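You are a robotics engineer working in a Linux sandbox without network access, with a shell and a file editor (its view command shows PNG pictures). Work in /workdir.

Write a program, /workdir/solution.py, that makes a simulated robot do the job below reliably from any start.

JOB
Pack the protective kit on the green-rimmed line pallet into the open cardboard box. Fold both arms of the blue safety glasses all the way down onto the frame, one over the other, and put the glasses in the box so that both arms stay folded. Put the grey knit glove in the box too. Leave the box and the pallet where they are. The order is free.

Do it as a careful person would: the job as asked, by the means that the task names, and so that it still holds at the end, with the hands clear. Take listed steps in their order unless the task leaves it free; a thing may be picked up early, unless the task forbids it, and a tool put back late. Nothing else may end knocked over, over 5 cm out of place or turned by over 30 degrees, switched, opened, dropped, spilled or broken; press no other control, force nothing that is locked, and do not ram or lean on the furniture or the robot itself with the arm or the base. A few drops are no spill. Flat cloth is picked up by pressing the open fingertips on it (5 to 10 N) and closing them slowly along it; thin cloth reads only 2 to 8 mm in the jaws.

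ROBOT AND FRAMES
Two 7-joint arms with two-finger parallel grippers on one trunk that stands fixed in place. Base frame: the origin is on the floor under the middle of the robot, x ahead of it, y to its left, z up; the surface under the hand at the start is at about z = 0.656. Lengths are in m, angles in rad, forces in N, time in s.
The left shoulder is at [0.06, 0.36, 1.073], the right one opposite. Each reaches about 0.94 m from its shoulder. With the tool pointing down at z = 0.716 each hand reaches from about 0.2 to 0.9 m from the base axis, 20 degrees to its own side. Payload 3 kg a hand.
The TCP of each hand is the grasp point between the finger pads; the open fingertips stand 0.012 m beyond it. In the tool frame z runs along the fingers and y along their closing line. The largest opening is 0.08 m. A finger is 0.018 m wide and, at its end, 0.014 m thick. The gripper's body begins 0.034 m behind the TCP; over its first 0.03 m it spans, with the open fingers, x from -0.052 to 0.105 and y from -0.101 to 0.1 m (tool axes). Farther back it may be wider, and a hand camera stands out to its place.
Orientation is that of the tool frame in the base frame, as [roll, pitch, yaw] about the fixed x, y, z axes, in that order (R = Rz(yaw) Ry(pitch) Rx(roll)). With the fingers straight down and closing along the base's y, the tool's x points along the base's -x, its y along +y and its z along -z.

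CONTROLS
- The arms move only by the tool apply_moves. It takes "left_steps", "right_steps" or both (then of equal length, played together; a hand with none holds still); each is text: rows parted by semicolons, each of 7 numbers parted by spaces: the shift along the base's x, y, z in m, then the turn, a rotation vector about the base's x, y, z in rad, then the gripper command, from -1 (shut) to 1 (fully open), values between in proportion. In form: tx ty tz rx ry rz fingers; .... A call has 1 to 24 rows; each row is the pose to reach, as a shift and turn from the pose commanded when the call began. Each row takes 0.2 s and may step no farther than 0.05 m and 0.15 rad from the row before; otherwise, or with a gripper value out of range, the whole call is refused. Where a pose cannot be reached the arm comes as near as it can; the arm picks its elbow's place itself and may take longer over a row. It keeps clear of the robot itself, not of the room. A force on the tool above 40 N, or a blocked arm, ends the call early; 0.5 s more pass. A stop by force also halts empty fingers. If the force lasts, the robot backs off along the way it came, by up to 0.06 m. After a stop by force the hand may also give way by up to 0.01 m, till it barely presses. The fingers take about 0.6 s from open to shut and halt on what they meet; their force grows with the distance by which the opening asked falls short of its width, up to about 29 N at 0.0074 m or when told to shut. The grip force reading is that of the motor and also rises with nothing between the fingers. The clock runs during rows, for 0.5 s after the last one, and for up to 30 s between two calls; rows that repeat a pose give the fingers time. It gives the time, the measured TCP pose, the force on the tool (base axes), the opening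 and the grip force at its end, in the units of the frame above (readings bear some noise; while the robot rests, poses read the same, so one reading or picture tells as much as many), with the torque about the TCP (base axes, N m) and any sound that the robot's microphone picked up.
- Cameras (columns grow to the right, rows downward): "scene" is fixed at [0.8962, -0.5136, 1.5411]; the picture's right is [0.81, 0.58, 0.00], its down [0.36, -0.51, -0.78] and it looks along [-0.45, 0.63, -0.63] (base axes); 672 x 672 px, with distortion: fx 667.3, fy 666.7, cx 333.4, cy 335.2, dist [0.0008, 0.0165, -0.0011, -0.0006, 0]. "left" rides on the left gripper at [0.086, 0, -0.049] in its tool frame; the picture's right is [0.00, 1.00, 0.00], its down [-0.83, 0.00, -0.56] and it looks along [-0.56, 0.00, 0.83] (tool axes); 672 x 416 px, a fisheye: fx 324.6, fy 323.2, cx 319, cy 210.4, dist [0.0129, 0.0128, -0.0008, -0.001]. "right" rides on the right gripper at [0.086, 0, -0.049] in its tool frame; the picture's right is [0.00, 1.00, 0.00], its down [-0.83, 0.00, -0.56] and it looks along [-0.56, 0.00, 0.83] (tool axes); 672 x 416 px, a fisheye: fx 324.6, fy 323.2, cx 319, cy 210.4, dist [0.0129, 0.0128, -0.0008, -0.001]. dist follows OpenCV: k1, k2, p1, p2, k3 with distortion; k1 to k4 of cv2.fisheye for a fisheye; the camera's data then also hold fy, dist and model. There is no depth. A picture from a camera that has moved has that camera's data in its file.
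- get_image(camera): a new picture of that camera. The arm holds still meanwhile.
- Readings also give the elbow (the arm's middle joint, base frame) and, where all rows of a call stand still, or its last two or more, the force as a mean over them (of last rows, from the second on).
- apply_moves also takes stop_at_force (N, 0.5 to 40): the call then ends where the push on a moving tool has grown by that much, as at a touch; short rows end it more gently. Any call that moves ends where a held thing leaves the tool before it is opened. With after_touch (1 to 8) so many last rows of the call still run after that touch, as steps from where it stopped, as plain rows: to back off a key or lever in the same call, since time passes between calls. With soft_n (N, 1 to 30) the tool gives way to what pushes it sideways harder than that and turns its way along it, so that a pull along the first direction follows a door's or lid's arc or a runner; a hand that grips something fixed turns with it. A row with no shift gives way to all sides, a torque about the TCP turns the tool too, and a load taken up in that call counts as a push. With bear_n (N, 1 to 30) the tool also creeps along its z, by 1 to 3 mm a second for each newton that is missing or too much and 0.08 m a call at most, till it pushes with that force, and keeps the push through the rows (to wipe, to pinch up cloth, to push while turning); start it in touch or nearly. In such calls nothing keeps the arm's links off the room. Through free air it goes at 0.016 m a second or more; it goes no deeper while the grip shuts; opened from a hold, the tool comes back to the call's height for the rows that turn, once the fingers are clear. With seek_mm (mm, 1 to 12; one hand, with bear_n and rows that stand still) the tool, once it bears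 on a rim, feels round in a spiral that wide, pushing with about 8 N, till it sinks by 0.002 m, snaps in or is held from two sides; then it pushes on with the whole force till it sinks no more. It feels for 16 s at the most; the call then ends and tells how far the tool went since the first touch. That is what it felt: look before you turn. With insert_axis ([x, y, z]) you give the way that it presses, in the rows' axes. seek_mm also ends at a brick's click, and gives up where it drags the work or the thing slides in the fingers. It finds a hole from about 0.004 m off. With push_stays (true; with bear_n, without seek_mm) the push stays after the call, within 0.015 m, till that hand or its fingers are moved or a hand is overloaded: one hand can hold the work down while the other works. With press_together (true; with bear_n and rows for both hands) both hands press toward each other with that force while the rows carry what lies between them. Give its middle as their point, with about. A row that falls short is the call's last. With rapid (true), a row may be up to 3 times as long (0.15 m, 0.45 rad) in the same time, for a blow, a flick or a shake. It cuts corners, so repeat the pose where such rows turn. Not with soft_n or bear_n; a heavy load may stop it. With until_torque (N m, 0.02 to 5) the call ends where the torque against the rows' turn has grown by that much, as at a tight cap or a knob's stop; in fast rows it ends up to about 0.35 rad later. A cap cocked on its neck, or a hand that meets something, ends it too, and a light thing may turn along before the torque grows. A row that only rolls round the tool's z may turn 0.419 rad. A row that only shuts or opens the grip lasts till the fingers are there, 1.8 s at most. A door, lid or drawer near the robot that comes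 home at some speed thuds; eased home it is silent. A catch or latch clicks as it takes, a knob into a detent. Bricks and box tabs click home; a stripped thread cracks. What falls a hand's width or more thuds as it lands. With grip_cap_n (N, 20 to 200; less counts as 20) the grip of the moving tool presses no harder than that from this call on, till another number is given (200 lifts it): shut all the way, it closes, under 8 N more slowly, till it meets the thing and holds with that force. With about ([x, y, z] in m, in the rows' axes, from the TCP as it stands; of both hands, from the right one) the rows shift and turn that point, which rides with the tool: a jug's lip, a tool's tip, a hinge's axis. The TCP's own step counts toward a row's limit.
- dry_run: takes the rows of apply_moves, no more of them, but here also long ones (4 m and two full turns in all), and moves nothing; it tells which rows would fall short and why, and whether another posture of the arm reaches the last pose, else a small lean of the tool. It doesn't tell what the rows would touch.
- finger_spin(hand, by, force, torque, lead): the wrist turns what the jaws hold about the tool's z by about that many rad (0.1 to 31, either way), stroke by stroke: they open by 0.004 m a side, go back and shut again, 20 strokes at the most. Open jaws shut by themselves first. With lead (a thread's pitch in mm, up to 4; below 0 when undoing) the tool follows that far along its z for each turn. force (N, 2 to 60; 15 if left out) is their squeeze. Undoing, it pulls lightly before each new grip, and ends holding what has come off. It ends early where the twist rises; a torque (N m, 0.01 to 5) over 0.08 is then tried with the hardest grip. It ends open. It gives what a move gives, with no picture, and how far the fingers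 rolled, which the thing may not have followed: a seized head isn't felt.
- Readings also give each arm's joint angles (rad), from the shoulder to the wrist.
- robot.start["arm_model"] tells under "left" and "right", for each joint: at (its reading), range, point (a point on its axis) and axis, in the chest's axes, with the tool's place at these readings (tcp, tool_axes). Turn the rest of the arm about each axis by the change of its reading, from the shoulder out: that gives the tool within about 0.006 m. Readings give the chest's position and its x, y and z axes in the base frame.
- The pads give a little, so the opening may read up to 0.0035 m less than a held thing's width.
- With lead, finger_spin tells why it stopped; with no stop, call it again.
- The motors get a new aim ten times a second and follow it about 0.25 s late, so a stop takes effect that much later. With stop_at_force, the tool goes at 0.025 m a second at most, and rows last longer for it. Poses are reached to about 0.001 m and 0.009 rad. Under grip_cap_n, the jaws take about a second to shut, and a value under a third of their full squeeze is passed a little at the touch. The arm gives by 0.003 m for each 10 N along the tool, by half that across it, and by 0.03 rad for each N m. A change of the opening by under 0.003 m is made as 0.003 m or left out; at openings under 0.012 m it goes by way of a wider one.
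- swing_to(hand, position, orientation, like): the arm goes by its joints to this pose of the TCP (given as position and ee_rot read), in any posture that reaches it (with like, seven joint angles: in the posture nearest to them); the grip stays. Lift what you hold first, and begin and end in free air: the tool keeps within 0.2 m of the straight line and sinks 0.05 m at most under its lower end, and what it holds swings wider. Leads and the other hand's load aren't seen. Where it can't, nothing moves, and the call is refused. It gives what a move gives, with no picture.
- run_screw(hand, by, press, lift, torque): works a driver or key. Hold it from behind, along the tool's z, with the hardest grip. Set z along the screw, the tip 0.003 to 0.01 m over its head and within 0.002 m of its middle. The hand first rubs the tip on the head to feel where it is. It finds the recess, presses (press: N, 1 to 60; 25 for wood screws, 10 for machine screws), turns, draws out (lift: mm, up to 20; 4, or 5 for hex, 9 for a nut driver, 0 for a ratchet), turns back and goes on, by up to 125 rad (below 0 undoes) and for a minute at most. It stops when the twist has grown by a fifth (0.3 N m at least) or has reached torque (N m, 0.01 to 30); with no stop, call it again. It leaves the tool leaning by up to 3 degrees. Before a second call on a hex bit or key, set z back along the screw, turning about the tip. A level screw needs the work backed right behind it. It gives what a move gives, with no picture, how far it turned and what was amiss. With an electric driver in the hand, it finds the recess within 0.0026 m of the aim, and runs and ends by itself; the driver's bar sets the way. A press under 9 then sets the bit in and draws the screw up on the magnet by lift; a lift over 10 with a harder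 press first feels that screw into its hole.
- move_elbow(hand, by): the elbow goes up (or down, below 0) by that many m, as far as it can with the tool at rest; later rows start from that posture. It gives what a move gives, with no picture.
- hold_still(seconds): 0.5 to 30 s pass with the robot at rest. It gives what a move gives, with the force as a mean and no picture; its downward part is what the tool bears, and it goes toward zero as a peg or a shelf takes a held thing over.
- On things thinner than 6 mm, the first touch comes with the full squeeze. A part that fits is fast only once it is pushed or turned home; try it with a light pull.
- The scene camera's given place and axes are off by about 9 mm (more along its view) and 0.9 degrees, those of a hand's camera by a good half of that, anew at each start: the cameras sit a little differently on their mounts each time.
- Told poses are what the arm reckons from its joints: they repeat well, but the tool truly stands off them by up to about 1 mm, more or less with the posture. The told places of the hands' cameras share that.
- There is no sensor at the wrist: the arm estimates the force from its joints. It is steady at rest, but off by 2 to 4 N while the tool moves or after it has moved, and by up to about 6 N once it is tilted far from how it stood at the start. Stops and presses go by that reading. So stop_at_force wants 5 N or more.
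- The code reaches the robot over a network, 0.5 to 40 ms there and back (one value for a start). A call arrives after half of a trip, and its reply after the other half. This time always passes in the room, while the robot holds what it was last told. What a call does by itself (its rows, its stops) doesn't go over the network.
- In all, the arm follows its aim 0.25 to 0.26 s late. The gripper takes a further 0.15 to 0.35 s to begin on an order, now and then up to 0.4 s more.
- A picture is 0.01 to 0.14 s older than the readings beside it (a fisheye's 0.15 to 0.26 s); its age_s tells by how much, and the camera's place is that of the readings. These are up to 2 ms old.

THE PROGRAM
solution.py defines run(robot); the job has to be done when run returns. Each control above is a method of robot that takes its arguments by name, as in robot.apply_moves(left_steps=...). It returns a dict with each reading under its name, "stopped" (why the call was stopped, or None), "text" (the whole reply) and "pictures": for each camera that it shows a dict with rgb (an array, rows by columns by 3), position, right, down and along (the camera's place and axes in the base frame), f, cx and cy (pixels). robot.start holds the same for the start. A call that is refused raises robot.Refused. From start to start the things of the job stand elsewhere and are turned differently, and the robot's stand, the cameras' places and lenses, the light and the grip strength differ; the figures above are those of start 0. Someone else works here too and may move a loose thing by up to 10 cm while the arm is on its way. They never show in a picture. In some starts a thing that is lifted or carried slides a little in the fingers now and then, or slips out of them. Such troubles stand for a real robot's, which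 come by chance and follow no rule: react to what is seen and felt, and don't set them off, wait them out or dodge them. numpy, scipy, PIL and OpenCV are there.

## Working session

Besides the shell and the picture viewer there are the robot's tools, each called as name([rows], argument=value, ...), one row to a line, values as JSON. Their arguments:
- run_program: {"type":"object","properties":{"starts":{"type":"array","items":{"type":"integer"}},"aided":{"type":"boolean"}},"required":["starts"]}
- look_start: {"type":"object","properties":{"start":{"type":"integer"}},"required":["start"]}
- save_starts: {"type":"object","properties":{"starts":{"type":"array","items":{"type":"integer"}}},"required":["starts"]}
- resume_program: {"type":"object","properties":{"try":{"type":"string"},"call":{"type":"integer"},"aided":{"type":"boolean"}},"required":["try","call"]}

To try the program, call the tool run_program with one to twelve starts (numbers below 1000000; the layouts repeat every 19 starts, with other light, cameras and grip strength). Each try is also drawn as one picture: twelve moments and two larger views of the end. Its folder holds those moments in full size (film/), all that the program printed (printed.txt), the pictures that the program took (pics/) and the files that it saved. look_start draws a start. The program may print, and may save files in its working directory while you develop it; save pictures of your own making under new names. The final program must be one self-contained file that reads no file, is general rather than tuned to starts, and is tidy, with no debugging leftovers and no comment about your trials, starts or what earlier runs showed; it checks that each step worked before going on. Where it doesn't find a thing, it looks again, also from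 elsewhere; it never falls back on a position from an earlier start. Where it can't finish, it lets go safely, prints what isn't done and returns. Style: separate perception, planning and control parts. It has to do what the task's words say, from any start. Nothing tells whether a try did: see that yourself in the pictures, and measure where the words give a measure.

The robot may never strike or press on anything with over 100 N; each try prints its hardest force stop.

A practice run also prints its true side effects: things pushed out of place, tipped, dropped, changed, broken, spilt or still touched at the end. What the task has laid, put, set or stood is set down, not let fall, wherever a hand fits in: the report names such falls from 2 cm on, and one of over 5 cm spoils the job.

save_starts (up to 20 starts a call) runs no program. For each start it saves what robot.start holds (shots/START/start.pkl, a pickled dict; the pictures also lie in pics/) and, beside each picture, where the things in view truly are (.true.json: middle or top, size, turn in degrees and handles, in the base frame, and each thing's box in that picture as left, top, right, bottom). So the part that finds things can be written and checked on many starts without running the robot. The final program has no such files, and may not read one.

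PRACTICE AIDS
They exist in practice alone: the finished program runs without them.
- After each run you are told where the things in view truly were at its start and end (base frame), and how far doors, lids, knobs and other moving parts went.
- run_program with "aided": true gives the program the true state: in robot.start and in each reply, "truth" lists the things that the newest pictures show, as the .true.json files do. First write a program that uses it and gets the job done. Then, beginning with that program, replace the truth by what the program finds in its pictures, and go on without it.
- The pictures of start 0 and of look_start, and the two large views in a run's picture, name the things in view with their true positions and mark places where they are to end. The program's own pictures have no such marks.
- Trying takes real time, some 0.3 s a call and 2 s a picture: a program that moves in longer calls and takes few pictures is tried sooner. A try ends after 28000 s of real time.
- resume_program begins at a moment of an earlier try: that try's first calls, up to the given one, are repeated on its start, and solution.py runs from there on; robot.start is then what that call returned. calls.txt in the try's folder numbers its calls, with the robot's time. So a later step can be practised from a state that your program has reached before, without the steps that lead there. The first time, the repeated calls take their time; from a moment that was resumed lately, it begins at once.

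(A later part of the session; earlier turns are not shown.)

View /workdir/tmp/a.png

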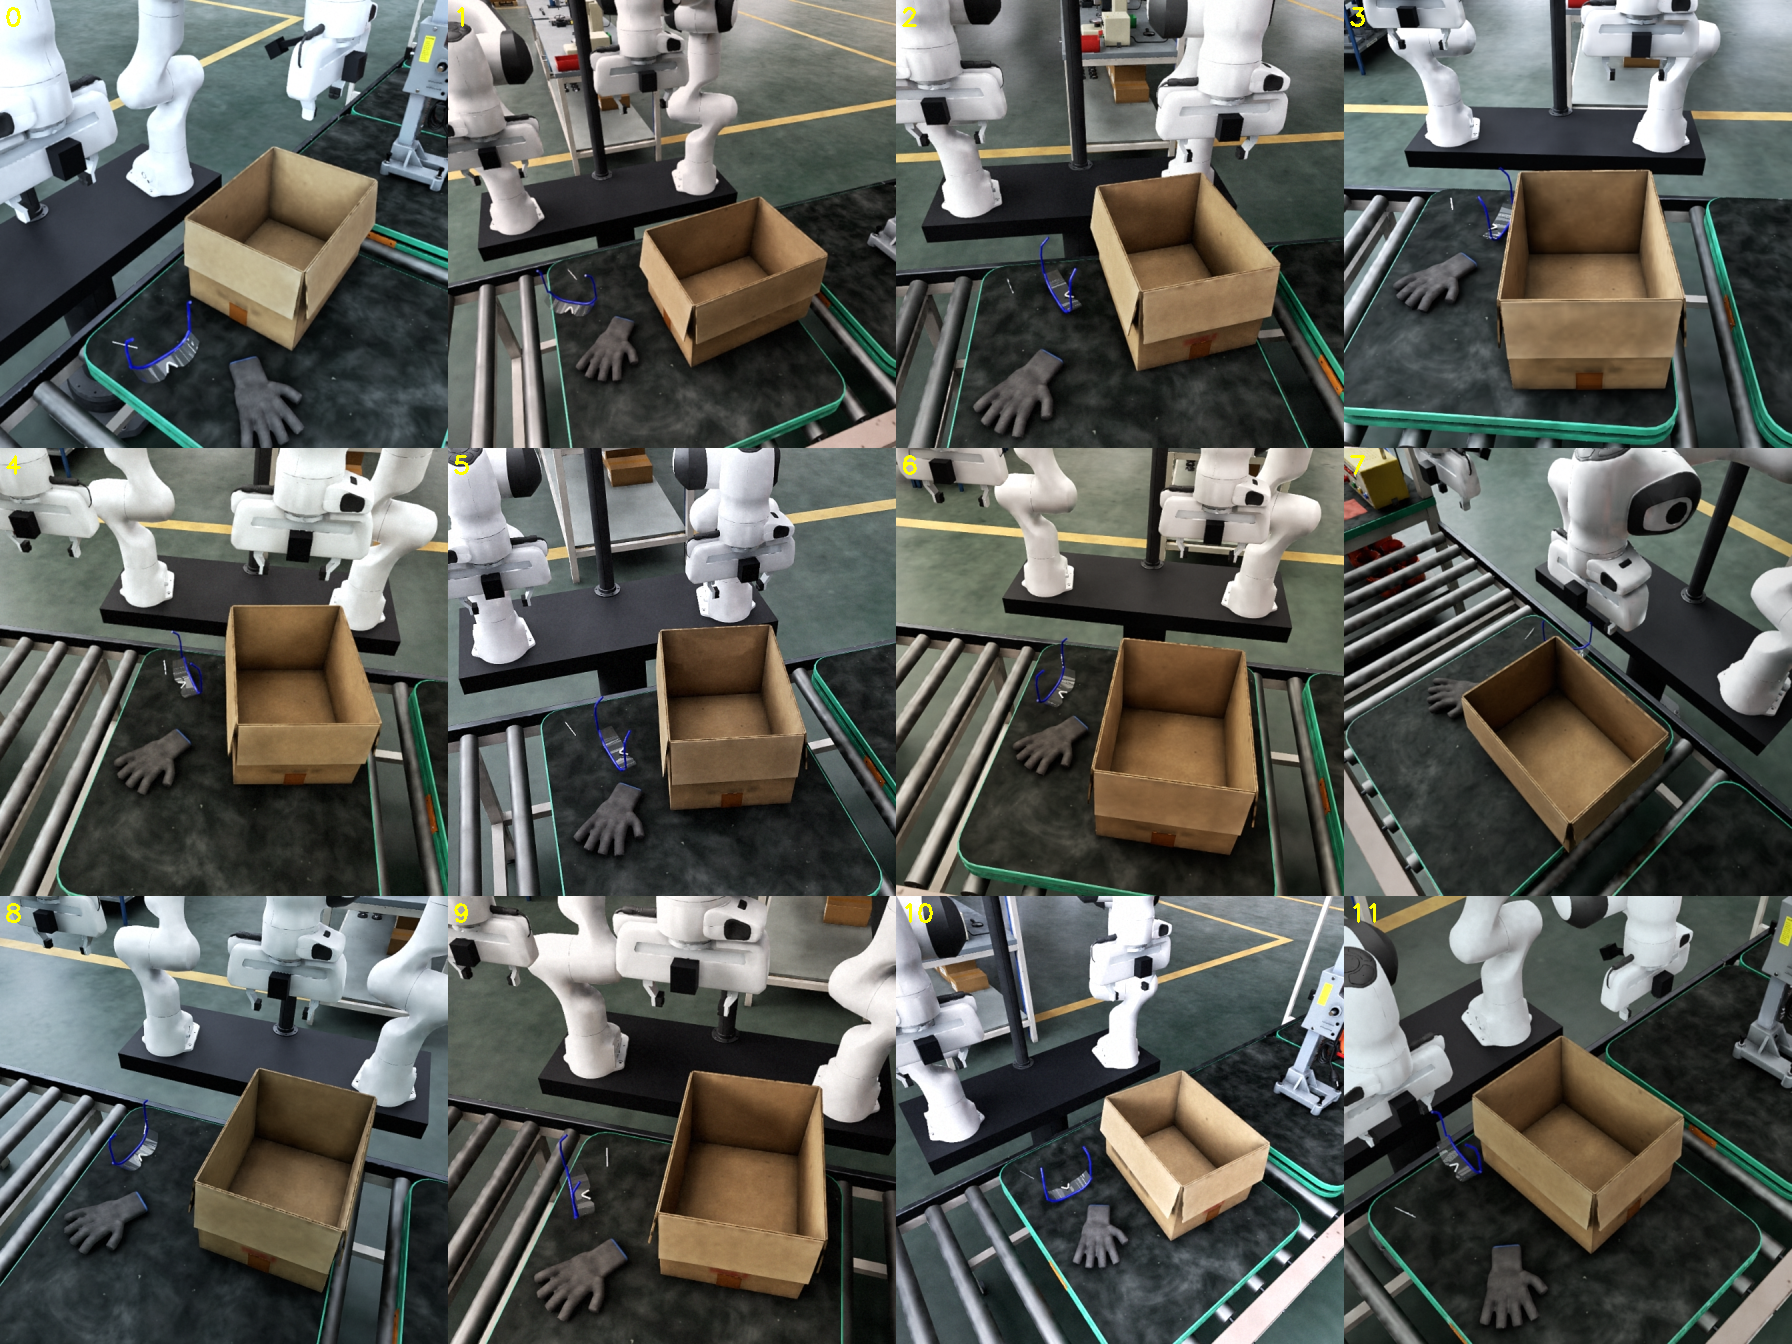

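View /workdir/tmp/b.png

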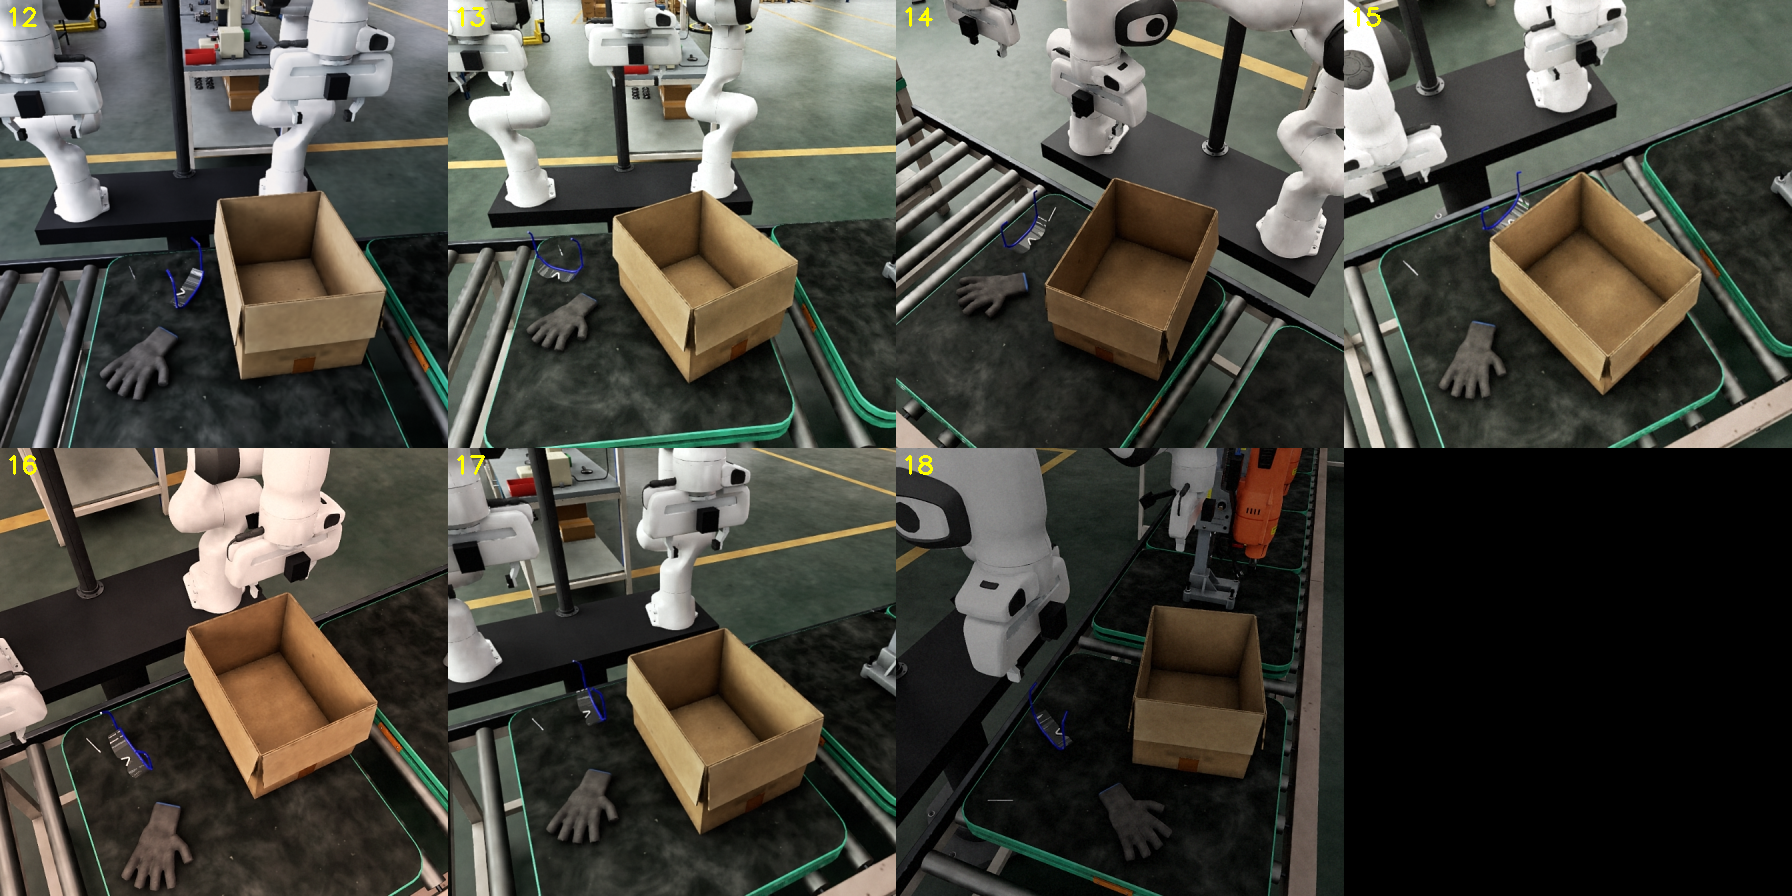

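```bash
cd /workdir; python3 -c "
import pickle,json
for s in range(19):
    d=pickle.load(open(f'shots/{s}/start.pkl','rb'))
    T={}
    for c in ['left','right','scene']:
        for t in json.load(open(f'shots/{s}/pics/000_{c}.true.json'))['things']: T[t['name']]=t
    print(s,d['left_position'],d['right_position'],d['chest position'],d['pictures']['scene']['position'])
    for k,t in T.items(): print('    ',{a:b for a,b in t.items() if a not in('box','moves','tilt')})
"
```

```text
0 [0.6245, 0.1419, 1.2395] [0.4516, -0.2561, 1.2161] [0.0, -0.0001, 1.073] [ 0.8962 -0.5136  1.5411]
     {'name': 'glasses left arm', 'centre': [0.454, -0.209, 0.82], 'axis': [-0.96, 0.29, 0.0], 'pivot': [0.45, -0.208, 0.761], 'now': 0.0, 'shut_open': [0.0, 88.0]}
     {'name': 'glasses right arm', 'centre': [0.487, -0.069, 0.82], 'axis': [0.96, -0.29, 0.0], 'pivot': [0.484, -0.067, 0.761], 'now': 0.0, 'shut_open': [0.0, 88.0]}
     {'name': 'safety glasses', 'centre': [0.485, -0.143, 0.74], 'size': [0.144, 0.045, 0.04], 'yaw': 73.0, 'foot_top_z': [0.72, 0.76]}
     {'name': 'open carton', 'top': [0.538, 0.222, 0.726], 'size': [0.361, 0.271], 'yaw': 91.0}
     {'name': 'knit glove', 'centre': [0.688, -0.103, 0.733], 'corners': [[0.631, -0.027, 0.735], [0.594, -0.068, 0.731], [0.706, -0.196, 0.728], [0.781, -0.106, 0.736]], 'top_z': 0.749}
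     {'name': 'open cardboard box', 'centre': [0.541, 0.224, 0.84], 'size': [0.408, 0.317, 0.24], 'yaw': 91.0, 'foot_top_z': [0.72, 0.96]}
1 [0.4845, 0.025, 1.281] [0.4884, -0.3047, 1.1712] [-0.0, -0.0, 1.0728] [ 1.2437 -0.1861  1.5868]
     {'name': 'glasses left arm', 'centre': [0.467, -0.288, 0.82], 'axis': [-0.86, 0.51, 0.0], 'pivot': [0.463, -0.286, 0.761], 'now': 0.0, 'shut_open': [0.0, 88.0]}
     {'name': 'glasses right arm', 'centre': [0.534, -0.161, 0.82], 'axis': [0.86, -0.51, 0.0], 'pivot': [0.53, -0.158, 0.761], 'now': 0.0, 'shut_open': [0.0, 88.0]}
     {'name': 'safety glasses', 'centre': [0.513, -0.232, 0.74], 'size': [0.144, 0.045, 0.04], 'yaw': 59.0, 'foot_top_z': [0.72, 0.76]}
     {'name': 'open carton', 'top': [0.647, 0.195, 0.726], 'size': [0.361, 0.271], 'yaw': -85.0}
     {'name': 'knit glove', 'centre': [0.688, -0.153, 0.733], 'corners': [[0.631, -0.077, 0.735], [0.594, -0.118, 0.731], [0.706, -0.246, 0.728], [0.781, -0.156, 0.736]], 'top_z': 0.749}
     {'name': 'open cardboard box', 'centre': [0.644, 0.193, 0.84], 'size': [0.408, 0.317, 0.24], 'yaw': -85.0, 'foot_top_z': [0.72, 0.96]}
2 [0.6187, 0.2113, 1.1788] [0.5277, -0.23, 1.1872] [-0.0, -0.0, 1.073] [ 1.2256 -0.0052  1.4955]
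     {'name': 'glasses left arm', 'centre': [0.556, -0.048, 0.82], 'axis': [0.41, -0.91, 0.0], 'pivot': [0.558, -0.052, 0.761], 'now': 0.0, 'shut_open': [0.0, 88.0]}
     {'name': 'glasses right arm', 'centre': [0.428, -0.115, 0.82], 'axis': [-0.41, 0.91, 0.0], 'pivot': [0.43, -0.119, 0.761], 'now': 0.0, 'shut_open': [0.0, 88.0]}
     {'name': 'safety glasses', 'centre': [0.486, -0.068, 0.74], 'size': [0.144, 0.045, 0.04], 'yaw': -156.0, 'foot_top_z': [0.72, 0.76]}
     {'name': 'open carton', 'top': [0.511, 0.193, 0.726], 'size': [0.361, 0.271], 'yaw': 8.0}
     {'name': 'knit glove', 'centre': [0.738, -0.153, 0.733], 'corners': [[0.681, -0.077, 0.735], [0.644, -0.118, 0.731], [0.756, -0.246, 0.728], [0.831, -0.156, 0.736]], 'top_z': 0.749}
     {'name': 'open cardboard box', 'centre': [0.513, 0.191, 0.84], 'size': [0.408, 0.317, 0.24], 'yaw': 8.0, 'foot_top_z': [0.72, 0.96]}
3 [0.613, 0.2223, 1.1727] [0.4623, -0.2342, 1.1779] [0.0001, -0.0001, 1.0732] [1.4475 0.1589 1.4892]
     {'name': 'glasses left arm', 'centre': [0.467, -0.077, 0.82], 'axis': [0.25, 0.97, 0.0], 'pivot': [0.468, -0.073, 0.761], 'now': 0.0, 'shut_open': [0.0, 88.0]}
     {'name': 'glasses right arm', 'centre': [0.608, -0.105, 0.82], 'axis': [-0.25, -0.97, 0.0], 'pivot': [0.609, -0.101, 0.761], 'now': 0.0, 'shut_open': [0.0, 88.0]}
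     {'name': 'safety glasses', 'centre': [0.534, -0.105, 0.74], 'size': [0.144, 0.045, 0.04], 'yaw': -14.0, 'foot_top_z': [0.72, 0.76]}
     {'name': 'open carton', 'top': [0.798, 0.142, 0.726], 'size': [0.361, 0.271], 'yaw': -176.0}
     {'name': 'knit glove', 'centre': [0.738, -0.203, 0.733], 'corners': [[0.681, -0.127, 0.735], [0.644, -0.168, 0.731], [0.756, -0.296, 0.728], [0.831, -0.206, 0.736]], 'top_z': 0.749}
     {'name': 'open cardboard box', 'centre': [0.796, 0.145, 0.84], 'size': [0.408, 0.317, 0.24], 'yaw': -176.0, 'foot_top_z': [0.72, 0.96]}
4 [0.6027, 0.1139, 1.2429] [0.5669, -0.3237, 1.217] [-0.0002, 0.0, 1.0728] [1.1584 0.0999 1.594 ]
     {'name': 'glasses left arm', 'centre': [0.364, -0.162, 0.82], 'axis': [-0.52, 0.85, 0.0], 'pivot': [0.362, -0.159, 0.761], 'now': 0.0, 'shut_open': [0.0, 88.0]}
     {'name': 'glasses right arm', 'centre': [0.482, -0.08, 0.82], 'axis': [0.52, -0.85, 0.0], 'pivot': [0.48, -0.077, 0.761], 'now': 0.0, 'shut_open': [0.0, 88.0]}
     {'name': 'safety glasses', 'centre': [0.431, -0.134, 0.74], 'size': [0.144, 0.045, 0.04], 'yaw': 31.0, 'foot_top_z': [0.72, 0.76]}
     {'name': 'open carton', 'top': [0.51, 0.152, 0.726], 'size': [0.361, 0.271], 'yaw': -170.0}
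     {'name': 'knit glove', 'centre': [0.688, -0.153, 0.733], 'corners': [[0.631, -0.077, 0.735], [0.594, -0.118, 0.731], [0.706, -0.246, 0.728], [0.781, -0.156, 0.736]], 'top_z': 0.749}
     {'name': 'open cardboard box', 'centre': [0.507, 0.154, 0.84], 'size': [0.408, 0.317, 0.24], 'yaw': -170.0, 'foot_top_z': [0.72, 0.96]}
5 [0.6315, 0.1483, 1.2274] [0.5589, -0.2918, 1.2298] [-0.0001, -0.0002, 1.0729] [ 1.475  -0.2014  1.8325]
     {'name': 'glasses left arm', 'centre': [0.622, -0.096, 0.82], 'axis': [0.25, -0.97, 0.0], 'pivot': [0.623, -0.1, 0.761], 'now': 0.0, 'shut_open': [0.0, 88.0]}
     {'name': 'glasses right arm', 'centre': [0.485, -0.139, 0.82], 'axis': [-0.25, 0.97, 0.0], 'pivot': [0.486, -0.143, 0.761], 'now': 0.0, 'shut_open': [0.0, 88.0]}
     {'name': 'safety glasses', 'centre': [0.55, -0.103, 0.74], 'size': [0.144, 0.045, 0.04], 'yaw': -166.0, 'foot_top_z': [0.72, 0.76]}
     {'name': 'open carton', 'top': [0.59, 0.152, 0.726], 'size': [0.361, 0.271], 'yaw': 168.0}
     {'name': 'knit glove', 'centre': [0.738, -0.153, 0.733], 'corners': [[0.681, -0.077, 0.735], [0.644, -0.118, 0.731], [0.756, -0.246, 0.728], [0.831, -0.156, 0.736]], 'top_z': 0.749}
     {'name': 'open cardboard box', 'centre': [0.589, 0.155, 0.84], 'size': [0.408, 0.317, 0.24], 'yaw': 168.0, 'foot_top_z': [0.72, 0.96]}
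6 [0.564, 0.1595, 1.1862] [0.5676, -0.3347, 1.26] [0.0001, -0.0, 1.0732] [1.3586 0.1004 1.6041]
     {'name': 'glasses left arm', 'centre': [0.63, -0.212, 0.82], 'axis': [-0.25, -0.97, 0.0], 'pivot': [0.629, -0.216, 0.761], 'now': 0.0, 'shut_open': [0.0, 88.0]}
     {'name': 'glasses right arm', 'centre': [0.489, -0.183, 0.82], 'axis': [0.25, 0.97, 0.0], 'pivot': [0.488, -0.187, 0.761], 'now': 0.0, 'shut_open': [0.0, 88.0]}
     {'name': 'safety glasses', 'centre': [0.563, -0.183, 0.74], 'size': [0.144, 0.045, 0.04], 'yaw': 166.0, 'foot_top_z': [0.72, 0.76]}
     {'name': 'open carton', 'top': [0.761, 0.136, 0.726], 'size': [0.361, 0.271], 'yaw': -179.0}
     {'name': 'knit glove', 'centre': [0.738, -0.153, 0.733], 'corners': [[0.681, -0.077, 0.735], [0.644, -0.118, 0.731], [0.756, -0.246, 0.728], [0.831, -0.156, 0.736]], 'top_z': 0.749}
     {'name': 'open cardboard box', 'centre': [0.759, 0.139, 0.84], 'size': [0.408, 0.317, 0.24], 'yaw': -179.0, 'foot_top_z': [0.72, 0.96]}
7 [0.5071, 0.1368, 1.2071] [0.5016, -0.3197, 1.2286] [-0.0002, 0.0001, 1.073] [0.8755 0.4765 1.7236]
     {'name': 'glasses left arm', 'centre': [0.382, -0.173, 0.82], 'axis': [-0.73, -0.68, 0.0], 'pivot': [0.379, -0.176, 0.761], 'now': 0.0, 'shut_open': [0.0, 88.0]}
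     {'name': 'glasses right arm', 'centre': [0.278, -0.073, 0.82], 'axis': [0.73, 0.68, 0.0], 'pivot': [0.275, -0.076, 0.761], 'now': 0.0, 'shut_open': [0.0, 88.0]}
     {'name': 'safety glasses', 'centre': [0.341, -0.113, 0.74], 'size': [0.144, 0.045, 0.04], 'yaw': 133.0, 'foot_top_z': [0.72, 0.76]}
     {'name': 'open carton', 'top': [0.592, 0.152, 0.726], 'size': [0.361, 0.271], 'yaw': -90.0}
     {'name': 'knit glove', 'centre': [0.688, -0.203, 0.733], 'corners': [[0.631, -0.127, 0.735], [0.594, -0.168, 0.731], [0.706, -0.296, 0.728], [0.781, -0.206, 0.736]], 'top_z': 0.749}
     {'name': 'open cardboard box', 'centre': [0.589, 0.15, 0.84], 'size': [0.408, 0.317, 0.24], 'yaw': -90.0, 'foot_top_z': [0.72, 0.96]}
8 [0.4737, 0.1043, 1.2027] [0.4153, -0.3843, 1.2223] [-0.0, 0.0001, 1.073] [1.168  0.2447 1.6063]
     {'name': 'glasses left arm', 'centre': [0.601, -0.248, 0.82], 'axis': [-0.18, -0.98, 0.0], 'pivot': [0.6, -0.252, 0.761], 'now': 0.0, 'shut_open': [0.0, 88.0]}
     {'name': 'glasses right arm', 'centre': [0.458, -0.23, 0.82], 'axis': [0.18, 0.98, 0.0], 'pivot': [0.457, -0.234, 0.761], 'now': 0.0, 'shut_open': [0.0, 88.0]}
     {'name': 'safety glasses', 'centre': [0.532, -0.224, 0.74], 'size': [0.144, 0.045, 0.04], 'yaw': 170.0, 'foot_top_z': [0.72, 0.76]}
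     {'name': 'open carton', 'top': [0.544, 0.172, 0.726], 'size': [0.361, 0.271], 'yaw': -2.0}
     {'name': 'knit glove', 'centre': [0.738, -0.203, 0.733], 'corners': [[0.681, -0.127, 0.735], [0.644, -0.168, 0.731], [0.756, -0.296, 0.728], [0.831, -0.206, 0.736]], 'top_z': 0.749}
     {'name': 'open cardboard box', 'centre': [0.546, 0.169, 0.84], 'size': [0.408, 0.317, 0.24], 'yaw': -2.0, 'foot_top_z': [0.72, 0.96]}
9 [0.485, 0.0149, 1.2809] [0.3856, -0.3736, 1.2133] [0.0001, 0.0, 1.0729] [1.0517 0.1174 1.655 ]
     {'name': 'glasses left arm', 'centre': [0.571, -0.2, 0.82], 'axis': [0.51, -0.86, 0.0], 'pivot': [0.573, -0.204, 0.761], 'now': 0.0, 'shut_open': [0.0, 88.0]}
     {'name': 'glasses right arm', 'centre': [0.451, -0.28, 0.82], 'axis': [-0.51, 0.86, 0.0], 'pivot': [0.453, -0.283, 0.761], 'now': 0.0, 'shut_open': [0.0, 88.0]}
     {'name': 'safety glasses', 'centre': [0.503, -0.227, 0.74], 'size': [0.144, 0.045, 0.04], 'yaw': -150.0, 'foot_top_z': [0.72, 0.76]}
     {'name': 'open carton', 'top': [0.448, 0.129, 0.726], 'size': [0.361, 0.271], 'yaw': 3.0}
     {'name': 'knit glove', 'centre': [0.688, -0.153, 0.733], 'corners': [[0.631, -0.077, 0.735], [0.594, -0.118, 0.731], [0.706, -0.246, 0.728], [0.781, -0.156, 0.736]], 'top_z': 0.749}
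     {'name': 'open cardboard box', 'centre': [0.45, 0.126, 0.84], 'size': [0.408, 0.317, 0.24], 'yaw': 3.0, 'foot_top_z': [0.72, 0.96]}
10 [0.483, 0.0459, 1.2811] [0.4894, -0.4113, 1.247] [-0.0, 0.0001, 1.0731] [ 1.1323 -0.4831  1.6464]
     {'name': 'glasses left arm', 'centre': [0.52, -0.118, 0.82], 'axis': [1.0, -0.08, 0.0], 'pivot': [0.524, -0.118, 0.761], 'now': 0.0, 'shut_open': [0.0, 88.0]}
     {'name': 'glasses right arm', 'centre': [0.517, -0.262, 0.82], 'axis': [-1.0, 0.08, 0.0], 'pivot': [0.521, -0.263, 0.761], 'now': 0.0, 'shut_open': [0.0, 88.0]}
     {'name': 'safety glasses', 'centre': [0.504, -0.189, 0.74], 'size': [0.144, 0.045, 0.04], 'yaw': -94.0, 'foot_top_z': [0.72, 0.76]}
     {'name': 'open carton', 'top': [0.648, 0.109, 0.726], 'size': [0.361, 0.271], 'yaw': -7.0}
     {'name': 'knit glove', 'centre': [0.688, -0.203, 0.733], 'corners': [[0.631, -0.127, 0.735], [0.594, -0.168, 0.731], [0.706, -0.296, 0.728], [0.781, -0.206, 0.736]], 'top_z': 0.749}
     {'name': 'open cardboard box', 'centre': [0.65, 0.106, 0.84], 'size': [0.408, 0.317, 0.24], 'yaw': -7.0, 'foot_top_z': [0.72, 0.96]}
11 [0.6061, 0.2907, 1.201] [0.5689, -0.2272, 1.2318] [-0.0001, 0.0001, 1.0731] [ 1.1782 -0.4502  1.9215]
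     {'name': 'glasses left arm', 'centre': [0.282, -0.023, 0.82], 'axis': [0.07, 1.0, 0.0], 'pivot': [0.282, -0.019, 0.761], 'now': 0.0, 'shut_open': [0.0, 88.0]}
     {'name': 'glasses right arm', 'centre': [0.426, -0.025, 0.82], 'axis': [-0.07, -1.0, 0.0], 'pivot': [0.426, -0.021, 0.761], 'now': 0.0, 'shut_open': [0.0, 88.0]}
     {'name': 'safety glasses', 'centre': [0.353, -0.039, 0.74], 'size': [0.144, 0.045, 0.04], 'yaw': -4.0, 'foot_top_z': [0.72, 0.76]}
     {'name': 'open carton', 'top': [0.561, 0.163, 0.726], 'size': [0.361, 0.271], 'yaw': -178.0}
     {'name': 'knit glove', 'centre': [0.688, -0.153, 0.733], 'corners': [[0.631, -0.077, 0.735], [0.594, -0.118, 0.731], [0.706, -0.246, 0.728], [0.781, -0.156, 0.736]], 'top_z': 0.749}
     {'name': 'open cardboard box', 'centre': [0.559, 0.166, 0.84], 'size': [0.408, 0.317, 0.24], 'yaw': -178.0, 'foot_top_z': [0.72, 0.96]}
12 [0.5769, 0.274, 1.2546] [0.5615, -0.2118, 1.2407] [0.0001, -0.0002, 1.0732] [1.2352 0.0326 1.5221]
     {'name': 'glasses left arm', 'centre': [0.425, 0.04, 0.82], 'axis': [0.52, 0.86, 0.0], 'pivot': [0.427, 0.043, 0.761], 'now': 0.0, 'shut_open': [0.0, 88.0]}
     {'name': 'glasses right arm', 'centre': [0.552, -0.028, 0.82], 'axis': [-0.52, -0.86, 0.0], 'pivot': [0.555, -0.024, 0.761], 'now': 0.0, 'shut_open': [0.0, 88.0]}
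     {'name': 'safety glasses', 'centre': [0.481, -0.007, 0.74], 'size': [0.144, 0.045, 0.04], 'yaw': -31.0, 'foot_top_z': [0.72, 0.76]}
     {'name': 'open carton', 'top': [0.557, 0.245, 0.726], 'size': [0.361, 0.271], 'yaw': -178.0}
     {'name': 'knit glove', 'centre': [0.688, -0.103, 0.733], 'corners': [[0.631, -0.027, 0.735], [0.594, -0.068, 0.731], [0.706, -0.196, 0.728], [0.781, -0.106, 0.736]], 'top_z': 0.749}
     {'name': 'open cardboard box', 'centre': [0.555, 0.248, 0.84], 'size': [0.408, 0.317, 0.24], 'yaw': -178.0, 'foot_top_z': [0.72, 0.96]}
13 [0.4813, 0.0605, 1.2811] [0.4367, -0.2865, 1.2628] [-0.0, 0.0001, 1.0728] [1.3897 0.0424 1.5195]
     {'name': 'glasses left arm', 'centre': [0.459, -0.26, 0.82], 'axis': [-0.92, 0.39, 0.0], 'pivot': [0.455, -0.259, 0.761], 'now': 0.0, 'shut_open': [0.0, 88.0]}
     {'name': 'glasses right arm', 'centre': [0.507, -0.124, 0.82], 'axis': [0.92, -0.39, 0.0], 'pivot': [0.504, -0.123, 0.761], 'now': 0.0, 'shut_open': [0.0, 88.0]}
     {'name': 'safety glasses', 'centre': [0.497, -0.198, 0.74], 'size': [0.144, 0.045, 0.04], 'yaw': 67.0, 'foot_top_z': [0.72, 0.76]}
     {'name': 'open carton', 'top': [0.663, 0.19, 0.726], 'size': [0.361, 0.271], 'yaw': -155.0}
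     {'name': 'knit glove', 'centre': [0.688, -0.153, 0.733], 'corners': [[0.631, -0.077, 0.735], [0.594, -0.118, 0.731], [0.706, -0.246, 0.728], [0.781, -0.156, 0.736]], 'top_z': 0.749}
     {'name': 'open cardboard box', 'centre': [0.66, 0.192, 0.84], 'size': [0.408, 0.317, 0.24], 'yaw': -155.0, 'foot_top_z': [0.72, 0.96]}
14 [0.4847, 0.0217, 1.2809] [0.3912, -0.3806, 1.256] [0.0001, -0.0, 1.0731] [1.1331 0.539  1.9257]
     {'name': 'glasses left arm', 'centre': [0.567, -0.255, 0.82], 'axis': [0.04, -1.0, 0.0], 'pivot': [0.568, -0.259, 0.761], 'now': 0.0, 'shut_open': [0.0, 88.0]}
     {'name': 'glasses right arm', 'centre': [0.424, -0.269, 0.82], 'axis': [-0.04, 1.0, 0.0], 'pivot': [0.424, -0.273, 0.761], 'now': 0.0, 'shut_open': [0.0, 88.0]}
     {'name': 'safety glasses', 'centre': [0.495, -0.247, 0.74], 'size': [0.144, 0.045, 0.04], 'yaw': -177.0, 'foot_top_z': [0.72, 0.76]}
     {'name': 'open carton', 'top': [0.482, 0.121, 0.726], 'size': [0.361, 0.271], 'yaw': -168.0}
     {'name': 'knit glove', 'centre': [0.688, -0.203, 0.733], 'corners': [[0.631, -0.127, 0.735], [0.594, -0.168, 0.731], [0.706, -0.296, 0.728], [0.781, -0.206, 0.736]], 'top_z': 0.749}
     {'name': 'open cardboard box', 'centre': [0.479, 0.123, 0.84], 'size': [0.408, 0.317, 0.24], 'yaw': -168.0, 'foot_top_z': [0.72, 0.96]}
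15 [0.4837, 0.1882, 1.2682] [0.5516, -0.2132, 1.2003] [-0.0001, 0.0001, 1.073] [ 1.2907 -0.2057  2.0831]
     {'name': 'glasses left arm', 'centre': [0.428, -0.044, 0.82], 'axis': [-0.9, -0.44, 0.0], 'pivot': [0.425, -0.046, 0.761], 'now': 0.0, 'shut_open': [0.0, 88.0]}
     {'name': 'glasses right arm', 'centre': [0.359, 0.081, 0.82], 'axis': [0.9, 0.44, 0.0], 'pivot': [0.355, 0.08, 0.761], 'now': 0.0, 'shut_open': [0.0, 88.0]}
     {'name': 'safety glasses', 'centre': [0.407, 0.025, 0.74], 'size': [0.144, 0.045, 0.04], 'yaw': 116.0, 'foot_top_z': [0.72, 0.76]}
     {'name': 'open carton', 'top': [0.724, 0.112, 0.726], 'size': [0.361, 0.271], 'yaw': -163.0}
     {'name': 'knit glove', 'centre': [0.738, -0.203, 0.733], 'corners': [[0.681, -0.127, 0.735], [0.644, -0.168, 0.731], [0.756, -0.296, 0.728], [0.831, -0.206, 0.736]], 'top_z': 0.749}
     {'name': 'open cardboard box', 'centre': [0.721, 0.114, 0.84], 'size': [0.408, 0.317, 0.24], 'yaw': -163.0, 'foot_top_z': [0.72, 0.96]}
16 [0.51, 0.2617, 1.219] [0.6036, -0.2607, 1.2113] [0.0001, -0.0001, 1.0731] [ 0.9897 -0.0885  1.7489]
     {'name': 'glasses left arm', 'centre': [0.382, -0.093, 0.82], 'axis': [-0.22, 0.98, 0.0], 'pivot': [0.381, -0.089, 0.761], 'now': 0.0, 'shut_open': [0.0, 88.0]}
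     {'name': 'glasses right arm', 'centre': [0.521, -0.054, 0.82], 'axis': [0.22, -0.98, 0.0], 'pivot': [0.52, -0.05, 0.761], 'now': 0.0, 'shut_open': [0.0, 88.0]}
     {'name': 'safety glasses', 'centre': [0.455, -0.088, 0.74], 'size': [0.144, 0.045, 0.04], 'yaw': 13.0, 'foot_top_z': [0.72, 0.76]}
     {'name': 'open carton', 'top': [0.507, 0.285, 0.726], 'size': [0.361, 0.271], 'yaw': -1.0}
     {'name': 'knit glove', 'centre': [0.688, -0.103, 0.733], 'corners': [[0.631, -0.027, 0.735], [0.594, -0.068, 0.731], [0.706, -0.196, 0.728], [0.781, -0.106, 0.736]], 'top_z': 0.749}
     {'name': 'open cardboard box', 'centre': [0.509, 0.282, 0.84], 'size': [0.408, 0.317, 0.24], 'yaw': -1.0, 'foot_top_z': [0.72, 0.96]}
17 [0.5764, 0.158, 1.2483] [0.5692, -0.2276, 1.2459] [-0.0, -0.0, 1.0729] [ 1.2295 -0.201   1.5652]
     {'name': 'glasses left arm', 'centre': [0.324, -0.058, 0.82], 'axis': [-0.06, 1.0, 0.0], 'pivot': [0.323, -0.054, 0.761], 'now': 0.0, 'shut_open': [0.0, 88.0]}
     {'name': 'glasses right arm', 'centre': [0.467, -0.04, 0.82], 'axis': [0.06, -1.0, 0.0], 'pivot': [0.466, -0.036, 0.761], 'now': 0.0, 'shut_open': [0.0, 88.0]}
     {'name': 'safety glasses', 'centre': [0.396, -0.064, 0.74], 'size': [0.144, 0.045, 0.04], 'yaw': 4.0, 'foot_top_z': [0.72, 0.76]}
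     {'name': 'open carton', 'top': [0.661, 0.185, 0.726], 'size': [0.361, 0.271], 'yaw': -177.0}
     {'name': 'knit glove', 'centre': [0.688, -0.153, 0.733], 'corners': [[0.631, -0.077, 0.735], [0.594, -0.118, 0.731], [0.706, -0.246, 0.728], [0.781, -0.156, 0.736]], 'top_z': 0.749}
     {'name': 'open cardboard box', 'centre': [0.659, 0.188, 0.84], 'size': [0.408, 0.317, 0.24], 'yaw': -177.0, 'foot_top_z': [0.72, 0.96]}
18 [0.6575, 0.2292, 1.2157] [0.5518, -0.2769, 1.2473] [0.0, 0.0002, 1.073] [ 0.8242 -0.6646  1.6321]
     {'name': 'glasses left arm', 'centre': [0.468, -0.085, 0.82], 'axis': [-0.53, -0.85, 0.0], 'pivot': [0.466, -0.089, 0.761], 'now': 0.0, 'shut_open': [0.0, 88.0]}
     {'name': 'glasses right arm', 'centre': [0.342, -0.016, 0.82], 'axis': [0.53, 0.85, 0.0], 'pivot': [0.34, -0.02, 0.761], 'now': 0.0, 'shut_open': [0.0, 88.0]}
     {'name': 'safety glasses', 'centre': [0.413, -0.038, 0.74], 'size': [0.144, 0.045, 0.04], 'yaw': 148.0, 'foot_top_z': [0.72, 0.76]}
     {'name': 'open carton', 'top': [0.741, 0.155, 0.726], 'size': [0.361, 0.271], 'yaw': 100.0}
     {'name': 'knit glove', 'centre': [0.688, -0.203, 0.733], 'corners': [[0.631, -0.127, 0.735], [0.594, -0.168, 0.731], [0.706, -0.296, 0.728], [0.781, -0.206, 0.736]], 'top_z': 0.749}
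     {'name': 'open cardboard box', 'centre': [0.743, 0.158, 0.84], 'size': [0.408, 0.317, 0.24], 'yaw': 100.0, 'foot_top_z': [0.72, 0.96]}
```

```bash
mkdir -p /workdir/dev && cd /workdir && cat > dev/base0.py <<'EOF'
import numpy as np, cv2, pickle, time
from scipy.spatial.transform import Rotation as Rot
def RR(rpy): return Rot.from_euler('xyz', rpy).as_matrix()
def rv(v): return Rot.from_rotvec(v).as_matrix()
def unit(v):
    v=np.asarray(v,float); return v/np.linalg.norm(v)
Z=np.array([0,0,1.])
def frame(z,x):
    z=unit(z); x=np.asarray(x,float); x=unit(x-z*(x@z)); return np.column_stack([x,np.cross(z,x),z])
def down(yaw): return frame(-Z,[-np.cos(yaw),-np.sin(yaw),0])
class Bot:
    def __init__(s,robot):
        s.r=robot; s.last=robot.start; s.g={'left':1.,'right':1.}; s.n=0; s.log=[]
    def pose(s,h): return np.array(s.last[h+'_position']), RR(s.last[h+'_ee_rot'])
    def path(s,h,poses,g=None,dl=0.03,da=0.12,**kw):
        if g is not None: s.g[h]=g
        p,R=s.pose(h); pts=[]
        for q,Q in poses:
            q=np.asarray(q,float); w=Rot.from_matrix(Q@R.T).as_rotvec()
            n=max(1,int(np.ceil(max(np.linalg.norm(q-p)/dl,np.linalg.norm(w)/da))))
            for i in range(1,n+1): pts.append((p+(q-p)*i/n, rv(w*i/n)@R))
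            p,R=q,Q
        while pts:
            p0,R0=s.pose(h); ch,pts=pts[:24],pts[24:]
            rows=';'.join(' '.join('%.5f'%v for v in [*(q-p0),*Rot.from_matrix(Q@R0.T).as_rotvec(),s.g[h]]) for q,Q in ch)
            s.last=s.r.apply_moves(**{h+'_steps':rows},**kw)
            if s.last['stopped']: print('STOP',s.last['stopped']); break
        return s.last
    def go(s,h,p,R,**kw): return s.path(h,[(p,R)],**kw)
    def grip(s,h,w,**kw):
        s.g[h]=w/0.04-1
        s.last=s.r.apply_moves(**{h+'_steps':'0 0 0 0 0 0 %.4f'%s.g[h]},**kw); return s.last
    def img(s,c,tag=''):
        r=s.r.get_image(camera=c); s.rep=r
        s.log.append((tag,c,r['pictures'][c],r.get('truth'),{k:v for k,v in s.last.items() if k not in('pictures','text')}))
        return r['pictures'][c]
    def save(s): pickle.dump(s.log,open('log.pkl','wb'))
def truth(rep): return {t['name']:t for t in rep.get('truth',[])}
def look_pose(target,along,dist,xhint):
    # tool pose whose camera looks along 'along' at target from dist
    a=unit(along); d=np.asarray(xhint,float); d=unit(d-a*(d@a))
    Ct=np.column_stack([[0,1,0],[-0.8279,0,-0.561],[-0.561,0,0.8279]])
    R=np.column_stack([np.cross(d,a),d,a])@Ct.T
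    return np.asarray(target)-a*dist-R@np.array([0.086,0,-0.049]),R
EOF
cat dev/base0.py > solution.py; cat >> solution.py <<'EOF'
def run(robot):
    b=Bot(robot); T=truth(robot.start); c=np.array(T['safety glasses']['centre'])
    t0=time.time()
    for yaw,h,off,tilt in [(0,.18,0.03,0),(0,.15,0.0,0),(-0.3,.14,0.0,-0.4),(-.3,.06,-0.09,0.5),(0.6,.15,0,0),(1.27,.15,0,0),(1.27,.06,-0.12,0.5),(-0.8,0.16,0,0)]:
        R=down(yaw); R=rv(-R[:,1]*tilt)@R
        f=np.array([np.cos(yaw),np.sin(yaw),0])
        p,_=b.pose('right')
        q=c+Z*h+f*off
        b.path('right',[(np.r_[p[:2],max(p[2],0.93)],b.pose('right')[1]),(np.r_[q[:2],0.93],R),(q,R)])
        print(q.round(3),b.last['right_position'],b.last['right_ee_rot'],b.last['clock'],list(b.last['pictures']),time.time()-t0)
        b.img('right')
    print(b.last['text']); print(b.last.keys()); print(b.rep['text'],b.rep.keys())
    b.save()
    import os; print(os.getcwd(),os.cpu_count(), os.path.exists('/workdir/dev'))
EOF
```

```text
(no output)
```

run_program(starts=[0], aided=true)

```text
start 0: the program ran to its end; ended at 27 s after 17 calls; force stops 0; side effects: none; picture: runs/002_start0/film.png
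truly, at the start (base frame, m): glasses left arm middle [0.454, -0.209, 0.82], turned to 0.0 degrees (shut 0.0, open 88.0); glasses right arm middle [0.487, -0.069, 0.82], turned to 0.0 degrees (shut 0.0, open 88.0); safety glasses middle [0.485, -0.143, 0.74], turned 73.0 degrees; open carton top [0.538, 0.222, 0.726], turned 91.0 degrees; knit glove middle [0.688, -0.103, 0.733]; open cardboard box middle [0.541, 0.224, 0.84], turned 91.0 degrees
truly, at the end (base frame, m): glasses left arm middle [0.454, -0.209, 0.82], turned to 0.0 degrees (shut 0.0, open 88.0); glasses right arm middle [0.487, -0.069, 0.82], turned to 0.0 degrees (shut 0.0, open 88.0); safety glasses middle [0.485, -0.143, 0.74], turned 73.0 degrees; open carton top [0.538, 0.222, 0.726], turned 91.0 degrees; knit glove middle [0.688, -0.103, 0.733]; open cardboard box middle [0.541, 0.224, 0.84], turned 91.0 degrees; split pin middle [0.375, -0.16, 0.721], turned 20.0 degrees; conveyor roller middle [0.645, -0.19, 0.637], turned to 0.0 degrees (shut 0.0, open 360.0); conveyor roller middle [0.645, -0.065, 0.637], turned to 0.0 degrees (shut 0.0, open 360.0); first pallet turntable middle [0.645, 0.09, 0.708], turned to 0.0 degrees (shut 0.0, open 360.0); conveyor roller middle [0.645, -0.315, 0.637], turned to 0.0 degrees (shut 0.0, open 360.0); line pallet middle [0.645, 0.09, 0.672], turned 0.0 degrees; conveyor roller middle [0.645, 0.06, 0.637], turned to 0.0 degrees (shut 0.0, open 360.0); conveyor roller middle [0.645, -0.44, 0.637], turned to 0.0 degrees (shut 0.0, open 360.0); conveyor roller middle [0.645, 0.185, 0.637], turned to 0.0 degrees (shut 0.0, open 360.0)
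truly, parts that move: glasses left arm turns from 0 (shut) to 88 (open) degrees: 0 at the start, 0 to 0 on the way, 0 at the end; glasses right arm turns from 0 (shut) to 88 (open) degrees: 0 at the start, 0 to 0 on the way, 0 at the end; conveyor roller turns from 0 (shut) to 360 (open) degrees: 0 at the start, 0 to 0 on the way, 0 at the end; conveyor roller turns from 0 (shut) to 360 (open) degrees: 0 at the start, 0 to 0 on the way, 0 at the end; first pallet turntable turns from 0 (shut) to 360 (open) degrees: 0 at the start, 0 to 0 on the way, 0 at the end; conveyor roller turns from 0 (shut) to 360 (open) degrees: 0 at the start, 0 to 0 on the way, 0 at the end; conveyor roller turns from 0 (shut) to 360 (open) degrees: 0 at the start, 0 to 0 on the way, 0 at the end; conveyor roller turns from 0 (shut) to 360 (open) degrees: 0 at the start, 0 to 0 on the way, 0 at the end
[ 0.515 -0.143  0.92 ] [0.5145, -0.1427, 0.9196] [-3.142, -0.002, 3.142] 3.1 [] 3.4017128944396973
[ 0.485 -0.143  0.89 ] [0.4853, -0.143, 0.8903] [-3.142, 0.0, -3.14] 4.5 [] 6.024145841598511
[ 0.485 -0.143  0.88 ] [0.4853, -0.1432, 0.88] [-3.138, -0.398, 2.838] 6.8 [] 9.03809928894043
[ 0.399 -0.116  0.8  ] [0.3994, -0.1168, 0.8] [3.14, 0.501, 2.838] 11.5 [] 14.492289781570435
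[ 0.485 -0.143  0.89 ] [0.4844, -0.143, 0.8904] [3.136, 0.002, -2.539] 15.2 [] 19.099032402038574
[ 0.485 -0.143  0.89 ] [0.4849, -0.1429, 0.89] [-3.14, -0.004, -1.873] 17.7 [] 22.938466548919678
[ 0.449 -0.258  0.8  ] [0.4498, -0.2575, 0.7992] [-3.138, 0.501, -1.869] 20.6 [] 26.367442846298218
[ 0.485 -0.143  0.9  ] [0.485, -0.1427, 0.9003] [3.142, 0.002, 2.344] 26.7 [] 33.811421155929565
clock: 26.7
left_position: [0.6243, 0.1423, 1.24]
left_ee_rot: [-3.142, 0.0, 3.141]
left_wrist_force: [2.2, 0.8, -1.1]
left_ft_torque: [-0.09, 0.33, 0.04]
left_gripper_width: 0.08
left_finger_force: 0.0
left_joint angles: [0.264, 0.161, 0.119, 1.431, -0.019, 1.552, 0.38]
left_elbow: [0.184, 0.3159, 1.3718]
right_position: [0.485, -0.1427, 0.9003]
right_ee_rot: [3.142, 0.002, 2.344]
right_wrist_force: [1.1, 0.1, 0.7]
right_ft_torque: [0.12, 0.24, -0.03]
right_gripper_width: 0.08
right_finger_force: 0.0
right_joint angles: [-0.265, 0.11, 0.726, 2.471, -0.133, 0.59, 1.367]
right_elbow: [0.1671, -0.3321, 1.3801]
right joints allow a turn about the tool's z of: [0.698, -5.585]
chest position: [-0.0001, 0.0, 1.073]
chest axes: [[1.0, 0.0, 0.0001], [0.0, 1.0, -0.0001], [-0.0001, 0.0001, 1.0]]
dict_keys(['stopped', 'text', 'clock', 'left_position', 'left_ee_rot', 'left_wrist_force', 'left_ft_torque', 'left_gripper_width', 'left_finger_force', 'left_joint angles', 'left_elbow', 'right_position', 'right_ee_rot', 'right_wrist_force', 'right_ft_torque', 'right_gripper_width', 'right_finger_force', 'right_joint angles', 'right_elbow', "right joints allow a turn about the tool's z of", 'chest position', 'chest axes', 'truth', 'pictures'])
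taken dict_keys(['stopped', 'text', 'taken', 'truth', 'pictures'])
/workdir/runs/002_start0 2 True
```

```bash
cd /workdir; ls runs/002_start0 runs/002_start0/pics; cat > dev/mont.py <<'EOF'
import sys,cv2,numpy as np
def mont(ims,out,cols=2,scale=1.0,labels=None):
    h=max(i.shape[0] for i in ims); w=max(i.shape[1] for i in ims)
    o=[]
    for k,i in enumerate(ims):
        c=np.zeros((h,w,3),np.uint8); c[:i.shape[0],:i.shape[1]]=i
        c=cv2.resize(c,None,fx=scale,fy=scale,interpolation=cv2.INTER_AREA if scale<1 else cv2.INTER_CUBIC)
        cv2.putText(c,str(labels[k] if labels else k),(4,16),0,0.55,(0,255,255),1); o.append(c)
    while len(o)%cols: o.append(o[0]*0)
    cv2.imwrite(out,np.vstack([np.hstack(o[i:i+cols]) for i in range(0,len(o),cols)]))
if __name__=='__main__':
    fs=sys.argv[4:]
    mont([cv2.imread(f) for f in fs],sys.argv[1],int(sys.argv[2]),float(sys.argv[3]),[f.split('/')[-1][:-4] for f in fs])
EOF
python3 dev/mont.py tmp/a.png 2 1 $(ls runs/002_start0/pics/*right.png | tail -8)
```

```text
runs/002_start0:
calls.txt
film
film.png
log.pkl
pics
printed.txt
solution.py

runs/002_start0/pics:
000_left.json
000_left.png
000_right.json
000_right.png
000_scene.json
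000_scene.png
002_right.json
002_right.png
004_right.json
004_right.png
007_right.json
007_right.png
009_right.json
009_right.png
012_right.json
012_right.png
014_right.json
014_right.png
017_right.json
017_right.png
021_right.json
021_right.png
```

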